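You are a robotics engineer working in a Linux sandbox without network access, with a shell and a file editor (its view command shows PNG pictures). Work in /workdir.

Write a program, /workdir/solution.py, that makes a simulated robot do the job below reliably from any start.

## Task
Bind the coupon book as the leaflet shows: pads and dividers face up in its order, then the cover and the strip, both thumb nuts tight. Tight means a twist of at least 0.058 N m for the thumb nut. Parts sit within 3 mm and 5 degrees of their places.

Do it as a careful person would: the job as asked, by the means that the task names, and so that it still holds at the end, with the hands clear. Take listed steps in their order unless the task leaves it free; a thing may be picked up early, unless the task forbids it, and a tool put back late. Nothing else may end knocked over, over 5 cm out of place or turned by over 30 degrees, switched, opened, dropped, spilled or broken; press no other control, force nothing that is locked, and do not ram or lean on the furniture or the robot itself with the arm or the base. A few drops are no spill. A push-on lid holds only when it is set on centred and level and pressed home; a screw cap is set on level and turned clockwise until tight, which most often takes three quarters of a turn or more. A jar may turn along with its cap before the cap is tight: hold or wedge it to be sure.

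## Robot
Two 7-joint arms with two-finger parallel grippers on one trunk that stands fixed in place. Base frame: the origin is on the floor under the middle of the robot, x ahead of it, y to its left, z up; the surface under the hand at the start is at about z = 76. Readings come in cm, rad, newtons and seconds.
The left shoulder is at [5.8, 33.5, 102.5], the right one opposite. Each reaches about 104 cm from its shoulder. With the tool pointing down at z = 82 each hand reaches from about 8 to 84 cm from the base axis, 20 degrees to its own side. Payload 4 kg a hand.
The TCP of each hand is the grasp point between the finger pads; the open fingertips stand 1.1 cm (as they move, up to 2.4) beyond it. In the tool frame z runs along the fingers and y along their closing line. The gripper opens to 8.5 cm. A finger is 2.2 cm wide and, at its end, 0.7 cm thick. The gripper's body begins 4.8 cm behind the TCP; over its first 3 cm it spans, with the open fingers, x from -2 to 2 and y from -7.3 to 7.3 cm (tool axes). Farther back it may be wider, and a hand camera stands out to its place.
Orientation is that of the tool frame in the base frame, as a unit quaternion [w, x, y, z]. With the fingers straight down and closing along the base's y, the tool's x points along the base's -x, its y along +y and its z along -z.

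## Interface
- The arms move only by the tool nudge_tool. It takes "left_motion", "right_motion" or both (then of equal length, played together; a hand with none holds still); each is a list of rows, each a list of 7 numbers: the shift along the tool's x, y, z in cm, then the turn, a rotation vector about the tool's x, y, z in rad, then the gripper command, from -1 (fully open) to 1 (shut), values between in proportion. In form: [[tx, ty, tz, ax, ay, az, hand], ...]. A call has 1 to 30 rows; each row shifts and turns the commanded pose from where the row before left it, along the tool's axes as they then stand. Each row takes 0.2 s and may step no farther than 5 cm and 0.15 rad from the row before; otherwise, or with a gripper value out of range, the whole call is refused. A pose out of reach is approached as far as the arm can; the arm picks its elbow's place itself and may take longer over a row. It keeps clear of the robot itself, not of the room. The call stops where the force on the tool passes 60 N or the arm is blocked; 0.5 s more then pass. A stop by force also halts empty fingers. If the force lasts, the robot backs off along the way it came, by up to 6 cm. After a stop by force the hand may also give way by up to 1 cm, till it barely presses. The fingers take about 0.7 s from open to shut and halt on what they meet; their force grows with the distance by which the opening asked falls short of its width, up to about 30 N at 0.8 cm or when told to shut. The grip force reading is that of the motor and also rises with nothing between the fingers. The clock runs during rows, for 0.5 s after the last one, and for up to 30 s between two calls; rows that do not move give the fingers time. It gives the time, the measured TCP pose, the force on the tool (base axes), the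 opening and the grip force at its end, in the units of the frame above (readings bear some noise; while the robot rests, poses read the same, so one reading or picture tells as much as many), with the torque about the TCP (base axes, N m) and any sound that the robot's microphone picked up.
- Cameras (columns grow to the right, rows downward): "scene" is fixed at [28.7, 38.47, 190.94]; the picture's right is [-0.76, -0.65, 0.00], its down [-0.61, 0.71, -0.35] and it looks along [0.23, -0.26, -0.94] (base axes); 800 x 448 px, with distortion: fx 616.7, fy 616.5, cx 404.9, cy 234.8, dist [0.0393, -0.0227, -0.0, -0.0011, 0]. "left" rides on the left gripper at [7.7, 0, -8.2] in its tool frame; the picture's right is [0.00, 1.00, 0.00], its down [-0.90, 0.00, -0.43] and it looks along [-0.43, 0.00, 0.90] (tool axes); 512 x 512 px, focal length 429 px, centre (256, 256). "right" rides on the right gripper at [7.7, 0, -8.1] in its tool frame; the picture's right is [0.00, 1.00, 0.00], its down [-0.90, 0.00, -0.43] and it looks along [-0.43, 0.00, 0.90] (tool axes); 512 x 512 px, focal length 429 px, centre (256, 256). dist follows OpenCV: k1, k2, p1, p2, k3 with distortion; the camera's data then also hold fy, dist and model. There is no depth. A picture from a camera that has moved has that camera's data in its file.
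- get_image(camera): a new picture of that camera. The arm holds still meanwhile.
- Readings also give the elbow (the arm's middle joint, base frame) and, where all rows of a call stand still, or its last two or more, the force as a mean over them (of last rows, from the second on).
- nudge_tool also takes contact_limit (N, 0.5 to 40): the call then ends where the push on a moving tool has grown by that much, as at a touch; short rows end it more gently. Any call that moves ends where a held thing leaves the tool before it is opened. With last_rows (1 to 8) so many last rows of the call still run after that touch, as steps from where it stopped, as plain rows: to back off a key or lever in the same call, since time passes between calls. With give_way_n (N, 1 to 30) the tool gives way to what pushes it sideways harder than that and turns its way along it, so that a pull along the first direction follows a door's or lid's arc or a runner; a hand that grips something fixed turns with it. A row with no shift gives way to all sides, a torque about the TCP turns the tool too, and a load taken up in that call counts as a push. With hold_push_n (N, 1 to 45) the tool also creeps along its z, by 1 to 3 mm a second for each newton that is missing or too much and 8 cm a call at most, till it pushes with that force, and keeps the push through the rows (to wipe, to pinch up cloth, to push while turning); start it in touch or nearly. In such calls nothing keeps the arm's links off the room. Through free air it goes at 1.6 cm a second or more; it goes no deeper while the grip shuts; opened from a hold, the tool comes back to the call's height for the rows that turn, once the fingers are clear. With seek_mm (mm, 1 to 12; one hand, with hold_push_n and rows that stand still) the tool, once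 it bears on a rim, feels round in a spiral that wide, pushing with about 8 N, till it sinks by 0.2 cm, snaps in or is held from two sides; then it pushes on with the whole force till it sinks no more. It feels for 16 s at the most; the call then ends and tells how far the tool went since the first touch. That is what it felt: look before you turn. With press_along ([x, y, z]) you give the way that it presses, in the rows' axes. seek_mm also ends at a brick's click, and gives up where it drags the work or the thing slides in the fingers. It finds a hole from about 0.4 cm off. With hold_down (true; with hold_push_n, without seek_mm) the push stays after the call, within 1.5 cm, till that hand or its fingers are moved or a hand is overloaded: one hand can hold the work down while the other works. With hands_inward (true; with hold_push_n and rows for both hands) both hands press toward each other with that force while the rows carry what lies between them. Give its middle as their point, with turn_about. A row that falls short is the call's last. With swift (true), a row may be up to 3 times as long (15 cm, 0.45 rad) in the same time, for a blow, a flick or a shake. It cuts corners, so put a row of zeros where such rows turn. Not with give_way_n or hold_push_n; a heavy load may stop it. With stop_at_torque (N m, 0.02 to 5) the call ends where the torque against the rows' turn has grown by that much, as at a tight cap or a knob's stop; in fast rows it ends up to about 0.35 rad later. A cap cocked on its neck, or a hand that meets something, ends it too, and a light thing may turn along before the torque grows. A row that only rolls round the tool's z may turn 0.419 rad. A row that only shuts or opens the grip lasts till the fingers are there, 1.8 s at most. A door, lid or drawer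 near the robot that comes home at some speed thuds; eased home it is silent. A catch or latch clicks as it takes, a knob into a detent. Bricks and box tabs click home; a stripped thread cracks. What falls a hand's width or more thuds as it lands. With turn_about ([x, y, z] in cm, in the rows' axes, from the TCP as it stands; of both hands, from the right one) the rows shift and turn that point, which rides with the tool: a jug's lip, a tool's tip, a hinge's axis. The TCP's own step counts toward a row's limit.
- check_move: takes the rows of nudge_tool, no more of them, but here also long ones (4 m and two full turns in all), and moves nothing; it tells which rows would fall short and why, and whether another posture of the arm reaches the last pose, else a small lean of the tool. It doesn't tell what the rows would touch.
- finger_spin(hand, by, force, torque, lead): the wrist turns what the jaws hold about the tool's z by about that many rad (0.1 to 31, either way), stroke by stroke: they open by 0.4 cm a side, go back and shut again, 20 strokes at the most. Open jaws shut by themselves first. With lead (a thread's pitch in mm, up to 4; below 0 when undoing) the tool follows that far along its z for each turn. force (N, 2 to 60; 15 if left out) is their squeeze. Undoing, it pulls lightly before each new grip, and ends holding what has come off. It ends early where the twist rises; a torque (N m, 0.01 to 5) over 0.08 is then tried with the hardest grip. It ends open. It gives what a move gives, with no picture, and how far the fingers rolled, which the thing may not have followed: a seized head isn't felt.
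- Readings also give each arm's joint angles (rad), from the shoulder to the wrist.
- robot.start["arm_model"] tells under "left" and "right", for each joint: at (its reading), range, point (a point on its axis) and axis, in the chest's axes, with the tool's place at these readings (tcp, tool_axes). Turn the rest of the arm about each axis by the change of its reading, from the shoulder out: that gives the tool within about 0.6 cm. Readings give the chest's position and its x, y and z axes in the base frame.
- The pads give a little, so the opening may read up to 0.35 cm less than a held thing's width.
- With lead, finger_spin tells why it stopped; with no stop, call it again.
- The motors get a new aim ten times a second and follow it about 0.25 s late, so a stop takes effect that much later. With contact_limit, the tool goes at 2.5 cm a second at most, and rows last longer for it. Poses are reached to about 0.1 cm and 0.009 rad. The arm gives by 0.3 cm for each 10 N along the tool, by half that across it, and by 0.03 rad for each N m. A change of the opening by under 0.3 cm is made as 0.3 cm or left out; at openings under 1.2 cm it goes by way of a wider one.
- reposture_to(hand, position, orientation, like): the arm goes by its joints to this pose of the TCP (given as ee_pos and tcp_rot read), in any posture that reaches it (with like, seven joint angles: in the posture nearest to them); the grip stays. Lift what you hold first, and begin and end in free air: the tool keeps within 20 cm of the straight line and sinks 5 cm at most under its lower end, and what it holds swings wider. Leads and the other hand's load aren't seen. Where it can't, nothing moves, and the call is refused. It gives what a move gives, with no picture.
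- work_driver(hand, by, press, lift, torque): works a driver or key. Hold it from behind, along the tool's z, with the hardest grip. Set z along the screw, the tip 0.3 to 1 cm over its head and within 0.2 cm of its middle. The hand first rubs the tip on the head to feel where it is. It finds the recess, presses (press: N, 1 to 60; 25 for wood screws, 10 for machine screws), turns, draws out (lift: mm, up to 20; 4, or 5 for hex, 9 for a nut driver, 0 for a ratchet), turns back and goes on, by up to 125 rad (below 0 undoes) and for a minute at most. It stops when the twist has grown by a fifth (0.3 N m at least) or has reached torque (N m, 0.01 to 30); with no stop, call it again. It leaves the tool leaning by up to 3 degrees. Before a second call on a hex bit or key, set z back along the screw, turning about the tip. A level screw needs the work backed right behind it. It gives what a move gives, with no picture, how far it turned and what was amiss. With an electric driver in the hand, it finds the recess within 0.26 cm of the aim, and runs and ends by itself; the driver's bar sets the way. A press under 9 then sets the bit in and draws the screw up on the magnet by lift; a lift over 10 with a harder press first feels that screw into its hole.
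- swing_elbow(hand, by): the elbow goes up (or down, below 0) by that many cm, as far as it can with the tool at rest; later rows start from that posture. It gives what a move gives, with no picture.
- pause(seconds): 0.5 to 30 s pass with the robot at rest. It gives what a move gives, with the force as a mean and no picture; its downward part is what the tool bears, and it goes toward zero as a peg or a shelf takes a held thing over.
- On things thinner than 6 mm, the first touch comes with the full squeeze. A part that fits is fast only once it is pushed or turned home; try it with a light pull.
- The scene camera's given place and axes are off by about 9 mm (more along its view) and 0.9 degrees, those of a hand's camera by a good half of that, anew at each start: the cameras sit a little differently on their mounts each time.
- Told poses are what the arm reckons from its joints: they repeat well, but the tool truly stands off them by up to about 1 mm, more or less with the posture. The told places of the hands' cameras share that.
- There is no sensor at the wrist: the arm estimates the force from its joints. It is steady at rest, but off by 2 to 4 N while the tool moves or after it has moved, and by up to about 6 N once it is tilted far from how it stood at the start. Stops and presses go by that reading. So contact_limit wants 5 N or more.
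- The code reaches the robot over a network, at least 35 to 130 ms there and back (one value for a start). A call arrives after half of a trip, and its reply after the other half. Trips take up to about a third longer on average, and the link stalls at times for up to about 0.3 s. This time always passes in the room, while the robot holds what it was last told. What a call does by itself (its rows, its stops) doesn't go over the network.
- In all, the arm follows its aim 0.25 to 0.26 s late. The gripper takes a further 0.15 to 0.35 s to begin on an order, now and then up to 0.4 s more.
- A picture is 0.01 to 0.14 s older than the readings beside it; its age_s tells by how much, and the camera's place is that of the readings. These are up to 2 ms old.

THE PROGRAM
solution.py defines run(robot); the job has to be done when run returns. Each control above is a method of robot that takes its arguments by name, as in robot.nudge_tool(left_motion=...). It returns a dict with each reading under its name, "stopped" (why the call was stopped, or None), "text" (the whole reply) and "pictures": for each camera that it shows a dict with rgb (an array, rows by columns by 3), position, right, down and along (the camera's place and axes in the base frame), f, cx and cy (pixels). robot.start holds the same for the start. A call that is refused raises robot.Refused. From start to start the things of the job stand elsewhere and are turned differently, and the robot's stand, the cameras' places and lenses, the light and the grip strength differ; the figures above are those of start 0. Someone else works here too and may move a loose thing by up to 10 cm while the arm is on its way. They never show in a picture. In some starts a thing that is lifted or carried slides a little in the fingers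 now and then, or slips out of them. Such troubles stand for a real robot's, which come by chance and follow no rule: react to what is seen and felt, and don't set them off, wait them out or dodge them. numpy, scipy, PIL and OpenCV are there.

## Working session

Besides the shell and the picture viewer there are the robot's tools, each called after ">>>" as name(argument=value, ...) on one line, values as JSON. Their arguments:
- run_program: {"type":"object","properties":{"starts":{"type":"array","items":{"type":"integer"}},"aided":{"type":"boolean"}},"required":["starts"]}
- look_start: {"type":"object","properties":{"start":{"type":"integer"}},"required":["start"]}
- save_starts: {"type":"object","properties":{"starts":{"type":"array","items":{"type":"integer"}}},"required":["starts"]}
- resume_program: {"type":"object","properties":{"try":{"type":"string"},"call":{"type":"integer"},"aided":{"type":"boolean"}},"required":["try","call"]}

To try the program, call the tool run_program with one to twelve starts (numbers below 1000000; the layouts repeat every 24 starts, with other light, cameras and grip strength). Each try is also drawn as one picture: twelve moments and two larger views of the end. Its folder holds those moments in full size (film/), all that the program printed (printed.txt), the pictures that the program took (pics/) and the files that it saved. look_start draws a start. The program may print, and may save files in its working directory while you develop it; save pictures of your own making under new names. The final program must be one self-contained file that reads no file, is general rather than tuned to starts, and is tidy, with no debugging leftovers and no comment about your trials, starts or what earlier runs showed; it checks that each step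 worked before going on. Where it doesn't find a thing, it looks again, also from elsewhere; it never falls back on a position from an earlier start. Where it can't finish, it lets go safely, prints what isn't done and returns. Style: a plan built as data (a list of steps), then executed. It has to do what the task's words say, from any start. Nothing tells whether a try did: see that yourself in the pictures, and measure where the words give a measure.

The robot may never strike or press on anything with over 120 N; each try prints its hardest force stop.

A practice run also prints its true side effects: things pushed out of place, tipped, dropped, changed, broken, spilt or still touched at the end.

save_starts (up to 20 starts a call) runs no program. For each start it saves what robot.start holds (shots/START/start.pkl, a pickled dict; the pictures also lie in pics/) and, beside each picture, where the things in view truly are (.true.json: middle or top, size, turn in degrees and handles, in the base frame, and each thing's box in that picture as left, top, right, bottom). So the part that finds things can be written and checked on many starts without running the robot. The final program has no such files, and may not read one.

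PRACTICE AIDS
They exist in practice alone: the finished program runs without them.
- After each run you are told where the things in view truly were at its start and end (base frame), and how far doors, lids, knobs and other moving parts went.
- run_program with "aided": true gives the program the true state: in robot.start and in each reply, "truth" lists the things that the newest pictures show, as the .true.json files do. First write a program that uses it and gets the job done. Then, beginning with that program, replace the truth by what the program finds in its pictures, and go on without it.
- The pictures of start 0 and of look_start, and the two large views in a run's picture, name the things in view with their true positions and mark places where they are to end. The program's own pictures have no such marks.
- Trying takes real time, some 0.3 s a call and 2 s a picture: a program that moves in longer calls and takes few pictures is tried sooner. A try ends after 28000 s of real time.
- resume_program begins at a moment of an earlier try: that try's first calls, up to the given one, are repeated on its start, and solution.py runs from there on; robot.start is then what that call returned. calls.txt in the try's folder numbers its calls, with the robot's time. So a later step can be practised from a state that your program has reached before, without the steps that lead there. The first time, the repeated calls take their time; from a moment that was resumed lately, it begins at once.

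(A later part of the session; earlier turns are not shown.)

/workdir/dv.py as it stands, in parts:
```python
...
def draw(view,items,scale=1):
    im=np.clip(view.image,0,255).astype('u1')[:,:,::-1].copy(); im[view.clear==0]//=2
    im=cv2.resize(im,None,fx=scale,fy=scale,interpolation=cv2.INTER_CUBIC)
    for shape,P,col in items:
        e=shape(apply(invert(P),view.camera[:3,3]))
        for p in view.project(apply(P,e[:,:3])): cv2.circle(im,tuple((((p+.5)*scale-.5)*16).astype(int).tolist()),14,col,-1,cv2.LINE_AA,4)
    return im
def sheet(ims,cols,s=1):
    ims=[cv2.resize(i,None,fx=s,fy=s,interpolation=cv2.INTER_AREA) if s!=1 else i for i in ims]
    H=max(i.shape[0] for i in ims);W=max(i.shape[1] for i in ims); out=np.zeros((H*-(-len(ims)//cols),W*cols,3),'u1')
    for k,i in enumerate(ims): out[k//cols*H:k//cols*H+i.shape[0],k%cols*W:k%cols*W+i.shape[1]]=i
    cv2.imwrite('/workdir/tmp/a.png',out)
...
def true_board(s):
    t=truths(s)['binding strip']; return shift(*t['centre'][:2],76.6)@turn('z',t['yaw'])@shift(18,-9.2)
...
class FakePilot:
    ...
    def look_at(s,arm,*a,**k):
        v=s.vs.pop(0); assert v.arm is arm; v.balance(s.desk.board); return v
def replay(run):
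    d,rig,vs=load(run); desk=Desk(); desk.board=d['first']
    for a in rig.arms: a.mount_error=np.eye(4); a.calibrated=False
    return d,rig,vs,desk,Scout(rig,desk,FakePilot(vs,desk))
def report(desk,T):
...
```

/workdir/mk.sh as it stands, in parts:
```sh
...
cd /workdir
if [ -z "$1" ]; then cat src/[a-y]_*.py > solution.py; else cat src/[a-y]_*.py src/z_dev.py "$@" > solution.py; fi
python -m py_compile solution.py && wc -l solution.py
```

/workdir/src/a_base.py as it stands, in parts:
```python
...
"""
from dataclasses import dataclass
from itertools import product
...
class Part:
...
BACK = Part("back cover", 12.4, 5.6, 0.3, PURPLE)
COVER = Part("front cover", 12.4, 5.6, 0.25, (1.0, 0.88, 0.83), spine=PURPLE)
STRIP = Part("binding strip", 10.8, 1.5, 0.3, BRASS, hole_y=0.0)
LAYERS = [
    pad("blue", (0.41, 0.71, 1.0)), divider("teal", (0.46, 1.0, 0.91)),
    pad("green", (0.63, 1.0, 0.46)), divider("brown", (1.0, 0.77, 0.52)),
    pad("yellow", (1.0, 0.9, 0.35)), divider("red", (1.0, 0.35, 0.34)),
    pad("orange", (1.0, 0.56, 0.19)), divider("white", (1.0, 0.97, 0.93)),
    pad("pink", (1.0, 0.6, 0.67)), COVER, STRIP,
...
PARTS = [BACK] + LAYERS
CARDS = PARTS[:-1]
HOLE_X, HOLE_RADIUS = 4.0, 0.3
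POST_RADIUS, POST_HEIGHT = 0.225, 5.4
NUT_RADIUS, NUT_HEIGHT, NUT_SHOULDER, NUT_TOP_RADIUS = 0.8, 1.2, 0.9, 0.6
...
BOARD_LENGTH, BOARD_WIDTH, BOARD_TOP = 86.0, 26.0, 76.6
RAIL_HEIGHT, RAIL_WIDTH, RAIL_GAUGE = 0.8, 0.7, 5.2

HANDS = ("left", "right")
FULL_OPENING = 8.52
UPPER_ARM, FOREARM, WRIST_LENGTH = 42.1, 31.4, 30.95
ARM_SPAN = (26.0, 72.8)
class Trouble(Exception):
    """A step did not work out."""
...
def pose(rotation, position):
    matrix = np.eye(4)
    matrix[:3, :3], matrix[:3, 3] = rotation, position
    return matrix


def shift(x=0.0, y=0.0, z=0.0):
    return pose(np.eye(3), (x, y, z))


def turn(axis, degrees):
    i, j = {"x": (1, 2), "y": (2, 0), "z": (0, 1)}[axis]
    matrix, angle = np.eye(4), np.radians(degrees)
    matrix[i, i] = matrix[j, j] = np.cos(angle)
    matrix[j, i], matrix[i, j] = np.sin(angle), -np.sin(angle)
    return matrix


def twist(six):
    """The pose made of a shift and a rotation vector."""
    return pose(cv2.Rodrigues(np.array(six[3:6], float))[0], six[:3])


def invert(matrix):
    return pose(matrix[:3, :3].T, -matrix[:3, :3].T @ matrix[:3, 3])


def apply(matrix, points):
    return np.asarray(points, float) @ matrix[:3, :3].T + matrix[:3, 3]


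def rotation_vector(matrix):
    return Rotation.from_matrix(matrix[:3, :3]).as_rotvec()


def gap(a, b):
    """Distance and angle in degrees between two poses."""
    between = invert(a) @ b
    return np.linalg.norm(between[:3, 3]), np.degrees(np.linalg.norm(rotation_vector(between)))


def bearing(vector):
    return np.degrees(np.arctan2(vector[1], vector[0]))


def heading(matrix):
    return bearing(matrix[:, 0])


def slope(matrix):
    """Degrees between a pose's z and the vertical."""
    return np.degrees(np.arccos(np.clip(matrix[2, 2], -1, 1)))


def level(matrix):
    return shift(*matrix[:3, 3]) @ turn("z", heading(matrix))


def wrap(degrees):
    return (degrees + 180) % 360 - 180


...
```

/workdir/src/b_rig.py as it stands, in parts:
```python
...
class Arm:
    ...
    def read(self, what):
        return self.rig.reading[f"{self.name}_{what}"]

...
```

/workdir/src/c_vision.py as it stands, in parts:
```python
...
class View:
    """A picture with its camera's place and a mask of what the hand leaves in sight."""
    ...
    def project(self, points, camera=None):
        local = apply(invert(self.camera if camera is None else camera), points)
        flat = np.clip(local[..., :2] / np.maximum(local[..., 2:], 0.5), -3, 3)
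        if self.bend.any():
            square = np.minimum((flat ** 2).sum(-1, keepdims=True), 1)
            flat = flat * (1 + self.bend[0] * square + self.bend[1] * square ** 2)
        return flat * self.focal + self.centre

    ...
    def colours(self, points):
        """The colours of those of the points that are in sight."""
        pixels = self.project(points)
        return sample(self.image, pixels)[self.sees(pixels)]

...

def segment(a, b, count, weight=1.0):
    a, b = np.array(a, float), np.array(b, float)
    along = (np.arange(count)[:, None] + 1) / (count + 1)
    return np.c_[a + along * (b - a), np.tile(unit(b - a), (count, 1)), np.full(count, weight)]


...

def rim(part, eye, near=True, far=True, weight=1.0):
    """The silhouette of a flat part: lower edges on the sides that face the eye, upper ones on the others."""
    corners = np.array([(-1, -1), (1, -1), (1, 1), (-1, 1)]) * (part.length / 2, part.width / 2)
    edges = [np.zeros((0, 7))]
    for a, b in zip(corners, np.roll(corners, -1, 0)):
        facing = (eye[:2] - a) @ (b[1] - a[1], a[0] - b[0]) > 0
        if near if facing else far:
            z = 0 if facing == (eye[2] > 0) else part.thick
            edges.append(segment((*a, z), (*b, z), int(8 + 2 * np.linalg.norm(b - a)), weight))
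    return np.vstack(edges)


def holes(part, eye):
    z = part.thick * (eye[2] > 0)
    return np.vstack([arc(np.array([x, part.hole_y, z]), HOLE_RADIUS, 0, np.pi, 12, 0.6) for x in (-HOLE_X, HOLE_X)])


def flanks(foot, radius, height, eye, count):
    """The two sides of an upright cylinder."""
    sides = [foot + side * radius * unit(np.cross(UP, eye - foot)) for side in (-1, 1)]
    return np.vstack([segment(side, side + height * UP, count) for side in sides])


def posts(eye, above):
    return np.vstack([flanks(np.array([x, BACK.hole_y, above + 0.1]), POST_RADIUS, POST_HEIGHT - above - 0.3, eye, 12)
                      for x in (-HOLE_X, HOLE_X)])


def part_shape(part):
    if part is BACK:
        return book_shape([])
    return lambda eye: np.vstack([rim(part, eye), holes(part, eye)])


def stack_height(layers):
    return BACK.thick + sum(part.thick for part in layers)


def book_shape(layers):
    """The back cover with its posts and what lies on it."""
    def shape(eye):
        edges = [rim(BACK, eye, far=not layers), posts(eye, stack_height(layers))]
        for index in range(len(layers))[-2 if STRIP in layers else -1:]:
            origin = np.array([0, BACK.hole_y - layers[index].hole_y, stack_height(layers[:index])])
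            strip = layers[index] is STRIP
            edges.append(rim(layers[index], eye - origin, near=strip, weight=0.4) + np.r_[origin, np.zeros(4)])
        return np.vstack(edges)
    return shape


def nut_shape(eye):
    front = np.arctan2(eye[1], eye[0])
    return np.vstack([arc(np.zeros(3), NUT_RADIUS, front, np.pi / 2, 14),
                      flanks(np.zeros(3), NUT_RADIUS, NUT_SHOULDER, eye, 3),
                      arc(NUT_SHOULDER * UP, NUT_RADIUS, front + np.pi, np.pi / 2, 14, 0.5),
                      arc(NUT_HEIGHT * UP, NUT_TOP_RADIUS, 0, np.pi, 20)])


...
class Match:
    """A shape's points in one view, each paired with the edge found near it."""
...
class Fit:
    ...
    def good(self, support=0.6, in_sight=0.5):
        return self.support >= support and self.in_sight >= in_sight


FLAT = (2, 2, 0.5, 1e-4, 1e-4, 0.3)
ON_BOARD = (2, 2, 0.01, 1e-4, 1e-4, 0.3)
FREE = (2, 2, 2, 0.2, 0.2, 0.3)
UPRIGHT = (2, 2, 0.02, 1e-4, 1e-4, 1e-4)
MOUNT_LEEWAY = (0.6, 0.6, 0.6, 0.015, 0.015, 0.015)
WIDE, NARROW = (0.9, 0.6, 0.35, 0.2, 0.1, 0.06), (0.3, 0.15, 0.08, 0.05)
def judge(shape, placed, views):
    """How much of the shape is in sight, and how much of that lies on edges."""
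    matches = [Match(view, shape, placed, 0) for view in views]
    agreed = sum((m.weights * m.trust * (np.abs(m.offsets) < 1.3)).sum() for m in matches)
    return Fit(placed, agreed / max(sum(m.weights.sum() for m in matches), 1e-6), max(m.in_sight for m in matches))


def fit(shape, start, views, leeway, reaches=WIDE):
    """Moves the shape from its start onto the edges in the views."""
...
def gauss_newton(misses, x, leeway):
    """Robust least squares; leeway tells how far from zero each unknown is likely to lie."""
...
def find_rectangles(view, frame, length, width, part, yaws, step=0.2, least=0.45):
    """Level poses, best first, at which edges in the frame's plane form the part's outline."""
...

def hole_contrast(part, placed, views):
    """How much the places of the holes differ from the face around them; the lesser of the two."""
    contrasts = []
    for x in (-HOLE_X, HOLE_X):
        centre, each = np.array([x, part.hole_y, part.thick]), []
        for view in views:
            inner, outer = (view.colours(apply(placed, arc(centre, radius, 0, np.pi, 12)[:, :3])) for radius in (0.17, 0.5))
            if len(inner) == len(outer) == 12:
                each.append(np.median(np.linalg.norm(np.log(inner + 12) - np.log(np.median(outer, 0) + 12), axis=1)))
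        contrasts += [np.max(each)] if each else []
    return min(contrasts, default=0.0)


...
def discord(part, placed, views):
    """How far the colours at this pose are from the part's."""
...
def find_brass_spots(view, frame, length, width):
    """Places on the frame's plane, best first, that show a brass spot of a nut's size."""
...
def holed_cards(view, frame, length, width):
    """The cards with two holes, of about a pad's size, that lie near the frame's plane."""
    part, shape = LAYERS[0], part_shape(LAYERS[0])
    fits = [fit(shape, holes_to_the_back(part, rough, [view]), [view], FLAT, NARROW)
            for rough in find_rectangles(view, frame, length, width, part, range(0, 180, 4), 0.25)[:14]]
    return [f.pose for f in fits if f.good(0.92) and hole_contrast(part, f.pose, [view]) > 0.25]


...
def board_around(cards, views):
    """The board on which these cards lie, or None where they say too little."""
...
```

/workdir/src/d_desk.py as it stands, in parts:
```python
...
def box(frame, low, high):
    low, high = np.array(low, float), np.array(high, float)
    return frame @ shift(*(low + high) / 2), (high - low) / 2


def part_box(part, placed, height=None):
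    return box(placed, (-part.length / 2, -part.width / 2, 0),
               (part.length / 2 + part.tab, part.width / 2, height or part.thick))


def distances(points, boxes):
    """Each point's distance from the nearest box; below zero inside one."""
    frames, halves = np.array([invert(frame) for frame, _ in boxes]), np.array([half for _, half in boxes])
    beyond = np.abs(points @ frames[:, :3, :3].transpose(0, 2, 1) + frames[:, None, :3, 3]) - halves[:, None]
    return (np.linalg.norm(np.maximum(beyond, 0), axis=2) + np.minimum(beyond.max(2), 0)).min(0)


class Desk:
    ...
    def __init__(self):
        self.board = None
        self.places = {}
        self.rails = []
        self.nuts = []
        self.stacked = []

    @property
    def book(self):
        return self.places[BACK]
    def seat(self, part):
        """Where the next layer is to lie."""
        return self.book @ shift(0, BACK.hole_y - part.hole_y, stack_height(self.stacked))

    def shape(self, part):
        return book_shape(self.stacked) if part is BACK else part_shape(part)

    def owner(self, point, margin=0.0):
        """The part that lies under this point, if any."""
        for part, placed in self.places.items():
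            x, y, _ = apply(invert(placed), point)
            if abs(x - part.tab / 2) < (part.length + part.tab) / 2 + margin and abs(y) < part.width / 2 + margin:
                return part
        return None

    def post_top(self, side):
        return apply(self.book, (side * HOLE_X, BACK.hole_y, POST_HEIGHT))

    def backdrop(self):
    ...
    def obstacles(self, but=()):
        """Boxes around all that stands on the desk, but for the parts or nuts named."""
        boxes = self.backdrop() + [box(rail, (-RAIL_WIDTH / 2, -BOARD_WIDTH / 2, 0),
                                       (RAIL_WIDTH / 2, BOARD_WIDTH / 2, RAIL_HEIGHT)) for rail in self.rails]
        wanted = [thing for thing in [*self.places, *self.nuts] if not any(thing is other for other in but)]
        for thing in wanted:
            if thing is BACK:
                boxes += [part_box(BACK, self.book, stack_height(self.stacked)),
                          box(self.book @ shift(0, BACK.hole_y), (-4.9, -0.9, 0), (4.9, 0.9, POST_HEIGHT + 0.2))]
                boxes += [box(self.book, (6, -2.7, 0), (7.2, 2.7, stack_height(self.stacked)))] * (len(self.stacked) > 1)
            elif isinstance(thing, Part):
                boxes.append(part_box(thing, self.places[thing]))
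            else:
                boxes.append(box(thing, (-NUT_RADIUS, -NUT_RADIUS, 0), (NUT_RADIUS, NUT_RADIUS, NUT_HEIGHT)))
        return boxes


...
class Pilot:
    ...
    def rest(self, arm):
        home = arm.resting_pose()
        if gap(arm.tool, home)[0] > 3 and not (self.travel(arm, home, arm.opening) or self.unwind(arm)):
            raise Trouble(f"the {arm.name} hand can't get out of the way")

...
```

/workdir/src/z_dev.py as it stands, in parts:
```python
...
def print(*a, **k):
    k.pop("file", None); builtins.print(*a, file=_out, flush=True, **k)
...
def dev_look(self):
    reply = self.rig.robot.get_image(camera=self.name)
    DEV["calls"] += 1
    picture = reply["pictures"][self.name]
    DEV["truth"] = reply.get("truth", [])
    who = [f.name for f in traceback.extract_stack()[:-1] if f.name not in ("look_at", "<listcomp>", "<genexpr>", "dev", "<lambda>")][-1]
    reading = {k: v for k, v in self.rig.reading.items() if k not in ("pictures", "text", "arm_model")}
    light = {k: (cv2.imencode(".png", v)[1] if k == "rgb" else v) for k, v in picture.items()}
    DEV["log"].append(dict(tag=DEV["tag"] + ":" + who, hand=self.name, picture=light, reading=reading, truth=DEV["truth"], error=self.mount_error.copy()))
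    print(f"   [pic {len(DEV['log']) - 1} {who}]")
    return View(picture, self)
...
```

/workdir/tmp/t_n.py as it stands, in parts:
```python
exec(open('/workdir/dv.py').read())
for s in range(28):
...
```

View /workdir/tmp/a.png

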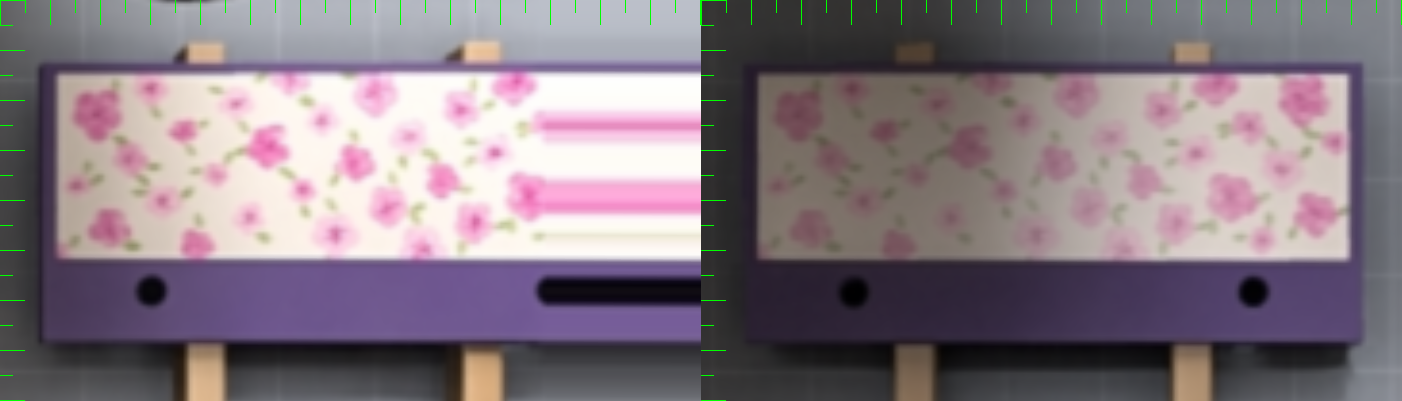

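```bash
cd /workdir; python - <<'E'
import re
def sub(f,a,b,n=1):
    s=open(f).read(); assert s.count(a)>=1,(f,a); open(f,'w').write(s.replace(a,b) if n==0 else s.replace(a,b,n))
A,C,D='src/a_base.py','src/c_vision.py','src/d_desk.py'
sub(A,'''STRIP = Part("binding strip"''','''PANEL, PANEL_Y = Part("floral panel", 11.8, 3.8, COVER.thick, COVER.colour), -0.7
STRIP = Part("binding strip"''')
sub(A,'''HANDS = ("left", "right")
''','''HANDS = ("left", "right")
SIDES = {-1: "left", 1: "right"}
''')
sub(C,'''def posts(eye, above):
    return np.vstack([flanks(np.array([x, BACK.hole_y, above + 0.1]), POST_RADIUS, POST_HEIGHT - above - 0.3, eye, 12)
                      for x in (-HOLE_X, HOLE_X)])


def part_shape(part):
    if part is BACK:
        return book_shape([])
    return lambda eye: np.vstack([rim(part, eye), holes(part, eye)])
''','''def moved(edges, x=0.0, y=0.0, z=0.0, weight=1.0):
    return (edges + (x, y, z, 0, 0, 0, 0)) * (1, 1, 1, 1, 1, 1, weight)


def outline(part, eye, near=True):
    """A flat part's clearest edges: its rim, but for the dark cover those of its light panel."""
    if part is not COVER:
        return rim(part, eye, near)
    return moved(rim(replace(PANEL, thick=0), eye), 0, PANEL_Y, PANEL.thick)


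def part_shape(part):
    if part is BACK:
        return book_shape([])
    return lambda eye: np.vstack([outline(part, eye), holes(part, eye)])
''')
s=open(C).read()
i=s.index('def book_shape(layers)'); j=s.index('def nut_shape')
s=s[:i]+'''def book_shape(layers, bare=SIDES):
    """The back cover, what lies on it, and those of its posts that are bare."""
    def shape(eye):
        top = stack_height(layers)
        edges = [rim(BACK, eye, far=not layers)]
        edges += [flanks(np.array([side * HOLE_X, BACK.hole_y, top + 0.1]), POST_RADIUS, POST_HEIGHT - top - 0.3, eye, 12)
                  for side in bare]
        for index in range(len(layers))[-2 if STRIP in layers else -1:]:
            part = layers[index]
            origin = np.array([0, BACK.hole_y - part.hole_y, stack_height(layers[:index])])
            lines = outline(part, eye - origin, near=part is STRIP)
            under_strip = (lines[:, 1] > BACK.hole_y - STRIP.width / 2) & (STRIP in layers) & (part is not STRIP)
            edges.append(moved(lines[~under_strip], *origin, weight=0.4))
        return np.vstack(edges)
    return shape


'''+s[j:]
s=s.replace('''def rim(part, eye, near=True, far=True, weight=1.0):''','''def rim(part, eye, near=True, far=True):''').replace('''int(8 + 2 * np.linalg.norm(b - a)), weight))''','''int(8 + 2 * np.linalg.norm(b - a))))''')
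s=s.replace('''def segment(a, b, count, weight=1.0):''','''def segment(a, b, count):''').replace('''(count, 1)), np.full(count, weight)]''','''(count, 1)), np.ones(count)]''')
s=s.replace('''def hole_contrast(''','''def likely_places(part, view, frame, radius, yaws, step):
    """Level poses within radius (along x and y) of the frame's origin at which the part's outline shows."""
    face, offset = (PANEL, PANEL_Y) if part is COVER else (part, 0)
    size = part.length + 2 * radius[0], part.width + 2 * radius[1]
    found = find_rectangles(view, frame @ shift(z=part.thick), *size, face, yaws, step, 0.3)
    return [[placed @ turn("z", spin) @ shift(0, -offset) for spin in (0, 180)] for placed in found]


def hole_contrast(''',1)
open(C,'w').write(s)
sub(A,'from dataclasses import dataclass','from dataclasses import dataclass, replace')
sub(D,'''        self.nuts = []
        self.stacked = []
''','''        self.nuts = []
        self.stacked = []
        self.nuts_on = {}
        self.astray = set()
''')
sub(D,'''        return book_shape(self.stacked) if part is BACK else part_shape(part)
''','''        if part is BACK:
            return book_shape(self.stacked, [side for side in SIDES if side not in self.nuts_on])
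        return part_shape(part)

    def is_seated(self, part):
        error = invert(self.seat(part)) @ self.places[part]
        return np.abs(error[:3, 3]).max() < 0.3 and slope(error) < 3 and abs(heading(error)) < 3
''')
sub(D,'''    def post_top(self, side):
        return apply(self.book, (side * HOLE_X, BACK.hole_y, POST_HEIGHT))
''','''    def post(self, side, height):
        """The frame on a post's axis at this height over the board."""
        return self.book @ shift(side * HOLE_X, BACK.hole_y, height)
''')
sub(D,'''                boxes += [part_box(BACK, self.book, stack_height(self.stacked)),
                          box(self.book @ shift(0, BACK.hole_y), (-4.9, -0.9, 0), (4.9, 0.9, POST_HEIGHT + 0.2))]
                boxes += [box(self.book, (6, -2.7, 0), (7.2, 2.7, stack_height(self.stacked)))] * (len(self.stacked) > 1)
''','''                tab, reach = max([0] + [part.tab for part in self.stacked]), HOLE_X + POST_RADIUS
                boxes += [part_box(replace(BACK, tab=tab), self.book, stack_height(self.stacked)),
                          box(self.post(0, 0), (-reach, -POST_RADIUS, 0), (reach, POST_RADIUS, POST_HEIGHT))]
                boxes += [nut_box(self.post(side, height)) for side, height in self.nuts_on.items()]
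''')
sub(D,'''                boxes.append(box(thing, (-NUT_RADIUS, -NUT_RADIUS, 0), (NUT_RADIUS, NUT_RADIUS, NUT_HEIGHT)))
''','''                boxes.append(nut_box(thing))
''')
sub(D,'''def distances(''','''def nut_box(placed):
    return box(placed, (-NUT_RADIUS, -NUT_RADIUS, 0), (NUT_RADIUS, NUT_RADIUS, NUT_HEIGHT))


def distances(''')
sub('src/z_dev.py','("look_at", ','("look", "look_at", ')
E
cat > src/e_scout.py <<'E'


# ---------------------------------------------------------------- looking for things

class Scout:
    """Finds the board, the parts and the nuts, and keeps the desk up to date."""

    SWEEP = (-29, -13, 3, 19, 35)
    CALIBRATION = [(9, -3, 28, 75, 18), (0, 0, 19, 90, 0), (-3, -4, 22, 25, 0), (0, 0, 22, -45, 0), (2, 3, 19, 45, 12)]

    def __init__(self, rig, desk, pilot):
        self.rig, self.desk, self.pilot = rig, desk, pilot

    def find_board(self):
        pictures = self.rig.robot.start["pictures"]
        views = [View(pictures["scene"])] + [View(pictures[arm.name], arm) for arm in self.rig.arms if not arm.moved]
        for look_again in (False, True):
            if look_again:
                views = [self.pilot.look_at(arm, arm.shoulder * (0, side, 0) + (45, 0, BOARD_TOP), 48, 0)
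                         for arm in self.rig.arms for side in (0.3, 1.3)]
                self.pilot.rest(self.rig.arms[1])
                views.append(View(self.rig.robot.get_image(camera="scene")["pictures"]["scene"]))
            top = shift(50, 0, BOARD_TOP + RAIL_HEIGHT + 0.4)
            self.desk.board = board_around([card for view in views for card in holed_cards(view, top, 100, 200)], views)
            if self.desk.board is not None:
                return
        raise Trouble("the board is nowhere to be seen")

    def watcher(self, targets):
        """The arm that has these places nearest, of those with a calibrated camera if there are any."""
        return min(self.rig.arms, key=lambda arm: (not arm.calibrated, np.linalg.norm(targets - arm.shoulder, axis=-1).max()))

    def sweep(self, spin=0):
        """Views from above, from one end of the board to the other."""
        board = self.desk.board
        targets = apply(board, [(x, 0, 0) for x in self.SWEEP])
        return [self.pilot.look_at(self.watcher(targets), target, 35, heading(board) + 180 + spin, 25) for target in targets]

    def survey(self):
        desk = self.desk
        views = self.sweep()
        desk.board = find_board(views, desk.board, (6, 6), 0.25)[0]
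        self.sort_cards(views)
        if len(desk.places) < 4:
            raise Trouble("too few of the parts are in sight")
        self.calibrate(views[0].arm, views)
        self.straighten_board(views)
        for part in PARTS:
            if not self.settle(part, views) and not self.recognise(part, views, (RAIL_HEIGHT,), ON_BOARD):
                self.search(part)
        self.note_rails()
        desk.nuts = self.nuts_in(views)

    def sort_cards(self, views):
        """Finds all that has a pad's outline and tells the cards apart by their colours."""
        sample_card, groups = LAYERS[0], []
        plane = self.desk.board @ shift(z=RAIL_HEIGHT + 0.4)
        for view in views:
            for rough in find_rectangles(view, plane, BOARD_LENGTH + 8, BOARD_WIDTH + 8, sample_card, range(0, 180, 4))[:9]:
                found = fit(lambda eye: rim(sample_card, eye), rough, [view], (2, 2, 1, 1e-4, 1e-4, 0.3), NARROW)
                if found.good(0.8, 0.75):
                    near = [group for group in groups if gap(group[0][0], found.pose)[0] < 2.5]
                    (near[0].append if near else lambda sighting: groups.append([sighting]))((found.pose, view))
        options = [[[card_pose(card, (placed, placed @ turn("z", 180)), view) for placed, view in group]
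                    for group in groups] for card in CARDS]
        costs = np.array([[np.mean([cost for cost, _ in sightings]) for sightings in row] for row in options])
        for row, column in zip(*linear_sum_assignment(np.minimum(costs, 0.5).reshape(len(CARDS), -1))):
            if costs[row, column] < 0.5:
                self.desk.places[CARDS[row]] = min(options[row][column], key=lambda option: option[0])[1]

    def straighten_board(self, views):
        edge = Part("board", BOARD_LENGTH, BOARD_WIDTH, 0.0, None)
        headings = [wrap(2 * (heading(placed) - heading(self.desk.board))) / 2 for placed in self.desk.places.values()]
        rough = find_board(views, self.desk.board @ turn("z", np.clip(np.median(headings), -4, 4)), (2, 2), 0.2)[0]
        self.desk.board = fit(lambda eye: rim(edge, eye), rough, views, (1, 1, 0.01, 1e-4, 1e-4, 0.01), NARROW).pose

    def note_rails(self):
        """A pair of rails runs across the board under each column of raised parts."""
        board, columns = self.desk.board, []
        for placed in self.desk.places.values():
            x, _, z = apply(invert(board), placed[:3, 3])
            if z > RAIL_HEIGHT / 2 and all(abs(x - other) > RAIL_GAUGE for other in columns):
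                columns.append(x)
        self.desk.rails = [board @ shift(x + side * RAIL_GAUGE / 2) for x in columns for side in (-1, 1)]

    def spot(self, part, placed, views, radius, leeway):
        """The part's fit in these views, if it lies within radius of this place."""
        shape = self.desk.shape(part)
        sight = [judge(shape, placed, [view]).in_sight for view in views]
        if max(sight) < 0.5:
            return None
        rough = likely_places(part, views[np.argmax(sight)], placed, (radius, radius), (-3, 0, 3), 0.15)
        views = [view for view, share in zip(views, sight) if share > 0.3]
        fits = [fit(shape, start, views, leeway, NARROW) for start in [placed] + [pair[0] for pair in rough[:3]]]
        best = max(fits, key=lambda found: found.support)
        return best if best.good(0.62) and gap(best.pose, placed)[0] < radius else None

    def settle(self, part, views):
        """Puts a part that was seen roughly on the board or on the rails, whichever fits; tells whether one does."""
        rough = self.desk.places.pop(part, None)
        fits = [self.spot(part, shift(z=BOARD_TOP + height - rough[2, 3]) @ level(rough), views, 2.5, ON_BOARD)
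                for height in (0, RAIL_HEIGHT) if rough is not None]
        if any(fits):
            self.desk.places[part] = max(filter(None, fits), key=lambda found: found.support).pose
        return any(fits)

    def calibrate(self, arm, views=()):
        """Finds how the hand's camera really sits, from views of the same parts from several sides."""
        desk = self.desk
        middle = desk.places.get(BACK, desk.board)
        middle = desk.board @ shift(*apply(invert(desk.board), middle[:3, 3]))
        ahead = bearing(middle[:3, 3] - arm.shoulder)
        views = [*views] + [self.pilot.look_at(arm, apply(middle, (x, y, 0)), distance, ahead + spin, tilt)
                            for x, y, distance, spin, tilt in self.CALIBRATION]
        self.adjust(arm, views, 2.5, 0.6)
        for part in list(desk.places):
            rough = desk.places[part]
            if not self.rig.other(arm).calibrated and not self.settle(part, views):
                desk.places[part] = rough
        self.adjust(arm, views, 0.8, 0.05)
        arm.calibrated = True

    def adjust(self, arm, views, radius, height_leeway):
        """Fits the camera's mount and the parts' places to all views at once."""
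        desk = self.desk
        fits = [(part, view, self.spot(part, placed, [view], radius, FLAT)) for view in views for part, placed in desk.places.items()]
        matches = [(part, Match(view, desk.shape(part), found.pose, 0)) for part, view, found in fits if found and found.good(0.7)]
        if len({id(match.view) for _, match in matches}) < 4:
            raise Trouble(f"the {arm.name} camera sees too little to be calibrated")
        parts = list(dict.fromkeys(part for part, _ in matches))
        heights = {part: shift(z=nearest_rest(desk.places[part][2, 3]) - desk.places[part][2, 3]) for part in parts}

        def places(x):
            return {part: heights[part] @ desk.places[part] @ twist(six) for part, six in zip(parts, x[6:].reshape(-1, 6))}

        def misses(x):
            placed, mount = places(x), arm.mount @ twist(x[:6])
            return np.concatenate([match.misses(placed[part], match.view.tool @ mount) for part, match in matches])

        leeway = np.r_[MOUNT_LEEWAY, np.tile((2, 2, height_leeway, 1e-4, 1e-4, 0.1), len(parts))]
        x = np.zeros(len(leeway))
        for scale in (30, 8, 2, 1):
            x = gauss_newton(lambda x: misses(x) / scale, x, leeway)
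        if np.median(np.abs(misses(x))) > 1.2:
            raise Trouble(f"the {arm.name} camera's views don't agree")
        arm.mount_error = twist(x[:6])
        if not self.rig.other(arm).calibrated:
            desk.places.update(places(x))

    def recognise(self, part, views, heights, leeway):
        """Finds the part wherever it lies in these views, at about one of these heights; tells whether it did."""
        desk, shape, fits = self.desk, self.desk.shape(part), []
        for view, height in product(views, heights):
            reach = BOARD_LENGTH / 2, BOARD_WIDTH / 2 + 4
            for pair in likely_places(part, view, desk.board @ shift(z=height), reach, range(0, 180, 4), 0.25)[:10]:
                cost, placed = card_pose(part, pair, view)
                if cost < 0.5:
                    fits.append(fit(shape, placed, views, leeway, WIDE))
        others = [(other, placed) for other, placed in desk.places.items() if other is not part and other is not BACK]
        rated = [(found.support - discord(part, found.pose, views), found.pose) for found in fits if found.good(0.6, 0.6)
                 and not any(gap(found.pose, placed)[0] < 1.5 and discord(other, found.pose, views) < discord(part, found.pose, views)
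                             for other, placed in others)]
        merit, placed = max(rated, key=lambda pair: pair[0], default=(0, None))
        if merit > 0.42:
            desk.places[part] = placed
        return merit > 0.42

    def glances(self, last):
        """Pairs of views from two sides: round the last place of a thing first, then all over the board."""
        board = self.desk.board
        spots = [(*apply(invert(board), last[:3, 3])[:2], 0)] * (last is not None) if last is not None else []
        for target in apply(board, spots + [(x, 0, 0) for x in sorted(self.SWEEP, key=abs)]):
            arm = self.watcher(target)
            ahead = bearing(target - arm.shoulder)
            yield [self.pilot.look_at(arm, target, distance, ahead + spin, tilt) for distance, spin, tilt in ((33, 80, 25), (27, 10, 0))]

    def search(self, part):
        desk = self.desk
        top = stack_height(desk.stacked)
        heights = (0,) if part is BACK else (0, RAIL_HEIGHT, 1.6, (top + POST_HEIGHT) / 2, top)
        for views in self.glances(desk.places.get(part)):
            if self.recognise(part, views, heights, ON_BOARD if part is BACK else FREE):
                desk.astray.discard(part)
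                return
        raise Trouble(f"the {part.name} is nowhere to be seen")

    def follow_book(self, view):
        """Fits the book anew; tells whether it is still about where it was."""
        found = fit(self.desk.shape(BACK), self.desk.book, [view], ON_BOARD, NARROW)
        if found.good(0.6, 0.35):
            self.desk.places[BACK] = found.pose
        return found.good(0.6, 0.35)

    def nuts_in(self, views):
        """The loose nuts that stand in these views, the surest first."""
        desk, spots, nuts = self.desk, [], []
        for view in views:
            found = find_brass_spots(view, desk.board, BOARD_LENGTH, BOARD_WIDTH)
            spots += [(spot, view) for spot in found if desk.owner(spot[:3, 3], 0.4) is None][:6]
        fits = [fit(nut_shape, fit(nut_shape, spot, [view], UPRIGHT, NARROW).pose, views, UPRIGHT, NARROW[1:])
                for spot, view in spots]
        for found in sorted(fits, key=lambda found: -found.support):
            if found.good(0.58) and all(gap(found.pose, nut)[0] > NUT_RADIUS for nut in nuts):
                nuts.append(found.pose)
        return nuts[:len(SIDES) - len(desk.nuts_on)]

    def search_nut(self, last):
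        for views in self.glances(last):
            found = self.nuts_in(views)
            if found:
                self.desk.nuts = found + [nut for nut in self.desk.nuts if all(gap(nut, new)[0] > NUT_RADIUS for new in found)]
                return
        raise Trouble("a thumb nut is nowhere to be seen")


def nearest_rest(height):
    """The board's top or the rails', whichever is nearer."""
    return BOARD_TOP + RAIL_HEIGHT * (height > BOARD_TOP + RAIL_HEIGHT / 2)


def card_pose(part, options, view):
    """Of the ways round that the part may lie in an outline, the one that fits best, and how badly it does."""
    def cost(placed):
        evidence = judge(part_shape(part), placed, [view]).support if part is BACK else hole_contrast(part, placed, [view])
        return discord(part, placed, [view]) + 0.2 * (1 - min(evidence, 1))
    return min(((cost(placed), placed) for placed in options), key=lambda option: option[0])
E
sed -i 's/ for arm in self.rig.arms if not arm.moved\]/ for arm in self.rig.arms]/; s/ \* (last is not None) if last is not None else \[\]/ if last is not None else []/' src/e_scout.py
cat > tmp/t_surv.py <<'E'
exec(open('/workdir/dv.py').read())
for r in sys.argv[1:]:
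    d,rig,vs,desk,sc=replay(r); t0=time.time(); s=int(r.split('start')[1])
    try: sc.survey(); t1=time.time(); sc.calibrate(rig.arms[1])
    except Trouble as e: print('TROUBLE',e)
    T=sum([v.truth for v in vs[:10]],[]); L=invert(true_board(s%24))@desk.board
    print(r,'%.0fs %.0fs'%(t1-t0,time.time()-t1),'board',L[:2,3],'%.1f'%heading(L),'mount',[(a.mount_error[:3,3],np.degrees(rotation_vector(a.mount_error))) for a in rig.arms],'rails',len(desk.rails)); print('  ',report(desk,T))
    tn={tuple(t['centre'][:2]) for t in T if 'nut' in t['name']}
    print('   nuts',['%.2f'%min(np.linalg.norm(f[:2,3]-n) for n in tn) for f in desk.nuts])
E
python tmp/t_surv.py 019_start1 019_start6 019_start10 019_start18
```

```text
019_start1 26s 1s board [-0.03 -0.12] -0.0 mount [(array([ 0.14, -0.16,  1.1 ]), array([0.11, 0.22, 0.36])), (array([-0.05,  0.16, -0.9 ]), array([ 0.82, -0.27,  0.55]))] rails 8
   bac 0.07,0.02,-0.01,0.0 | blu 0.05,-0.05,0.01,-0.0 | tea 0.07,0.05,-0.01,-0.0 | gre 0.08,-0.01,-0.01,-0.0 | bro 0.01,0.03,-0.00,0.0 | yel 0.04,0.01,0.00,-0.1 | red 0.04,0.05,-0.00,0.0 | ora 0.03,-0.05,-0.02,0.2 | whi 0.00,-0.03,-0.00,-0.1 | pin 0.08,0.05,-0.01,0.1 | fro 0.03,0.00,0.00,0.1 | bin 0.03,-0.03,0.08,-0.0
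   nuts ['0.04', '0.09']
019_start6 24s 1s board [-0.01  0.02] -0.1 mount [(array([-0.22,  0.15, -0.33]), array([-0.21, -0.  , -0.05])), (array([ 0.3 ,  0.31, -0.25]), array([-0.58, -0.05,  0.59]))] rails 8
   bac 0.08,0.02,-0.03,-0.0 | blu 0.09,-0.00,0.00,-0.0 | tea 0.02,0.05,-0.02,-0.0 | gre -0.03,0.11,-0.00,-0.1 | bro 0.07,-0.02,0.00,-0.1 | yel 0.06,-0.02,0.02,-0.1 | red -0.01,0.07,-0.01,-0.1 | ora -0.01,0.02,-0.03,-0.1 | whi 0.09,-0.01,-0.00,0.0 | pin -0.05,0.05,0.01,-0.1 | fro 0.06,0.01,0.01,-0.1 | bin 0.01,0.07,-0.04,-0.1
   nuts ['0.12']
019_start10 28s 1s board [ 0.02 -0.01] 0.1 mount [(array([ 0.35,  0.24, -1.33]), array([ 0.02,  0.16, -0.19])), (array([-0.42,  0.27, -0.02]), array([-0.23,  0.35,  0.5 ]))] rails 8
   bac -0.03,-0.01,-0.01,0.0 | blu 0.03,0.02,0.02,0.1 | tea -0.03,-0.02,-0.01,-0.0 | gre -0.03,-0.10,-0.01,0.1 | bro -0.00,-0.02,-0.01,0.1 | yel -0.02,0.04,0.01,0.1 | red -0.04,-0.04,-0.00,0.1 | ora 0.03,-0.05,-0.01,-0.0 | whi -0.02,0.03,0.00,0.1 | pin -0.02,-0.04,-0.01,0.2 | fro -0.03,-0.01,0.02,0.2 | bin -0.00,0.00,-0.03,0.1
   nuts ['0.04', '0.05']
019_start18 25s 1s board [ 0.03 -0.06] 0.1 mount [(array([ 0.17,  0.39, -0.84]), array([ 0.06, -0.18, -0.43])), (array([-0.26, -0.22,  0.39]), array([-0.19, -0.51, -0.41]))] rails 8
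   bac -0.00,-0.06,0.01,0.1 | blu -0.03,-0.04,0.02,0.1 | tea 0.01,-0.06,-0.00,-0.0 | gre 0.01,-0.08,-0.00,0.2 | bro -0.12,-0.00,0.00,0.1 | yel -0.11,-0.02,0.01,0.0 | red 0.03,-0.07,0.00,0.2 | ora 0.02,-0.09,0.00,-0.1 | whi -0.05,-0.03,0.01,0.1 | pin 0.02,-0.08,-0.00,0.2 | fro -0.03,-0.05,0.02,0.1 | bin 0.02,-0.03,-0.02,0.0
   nuts ['0.08', '0.07']
```

```bash
cd /workdir; cat > tmp/t_nut.py <<'E'
exec(open('/workdir/dv.py').read())
d,rig,vs,desk,sc=replay(sys.argv[1]); sc.survey()
T=sum([v.truth for v in vs[:10]],[]); tn={tuple(t['centre'][:2]) for t in T if 'nut' in t['name']}
ims=[]
for n in tn:
  for v in vs[:10]:
    P=shift(*n,76.6); j=judge(nut_shape,P,[v])
    if j.in_sight>.5:
        f=fit(nut_shape,P,[v],UPRIGHT,NARROW); sp=[k for k,s in enumerate(find_brass_spots(v,desk.board,86,26)) if gap(s,P)[0]<1]
        print(n,'%.2f'%f.support,f.pose[:2,3]-n,sp,desk.owner(P[:3,3],.4))
        c=(v.project(P[:3,3]+UP*.6)*3).astype(int); im=cv2.copyMakeBorder(draw(v,[(nut_shape,f.pose,(0,255,0))],3),100,100,100,100,0); ims.append(im[c[1]:c[1]+200,c[0]:c[0]+200])
sheet(ims,6)
E
python tmp/t_nut.py 019_start6
```

```text
(28.7, 10.6) 0.90 [-0.02 -0.1 ] [1] None
(28.7, 10.6) 0.82 [ 0.   -0.05] [3] None
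(49.9, 33.1) 0.87 [ 0.07 -0.12] [0] None
(49.9, 33.1) 0.84 [ 0.09 -0.09] [0] None
(49.9, 33.1) 0.86 [ 0.04 -0.1 ] [0] None
(49.9, 33.1) 0.89 [ 0.09 -0.09] [0] None
(49.9, 33.1) 0.84 [ 0.07 -0.08] [0] None
(49.9, 33.1) 0.96 [ 0.06 -0.11] [0] None
(49.9, 33.1) 0.83 [ 0.04 -0.08] [6] None
```

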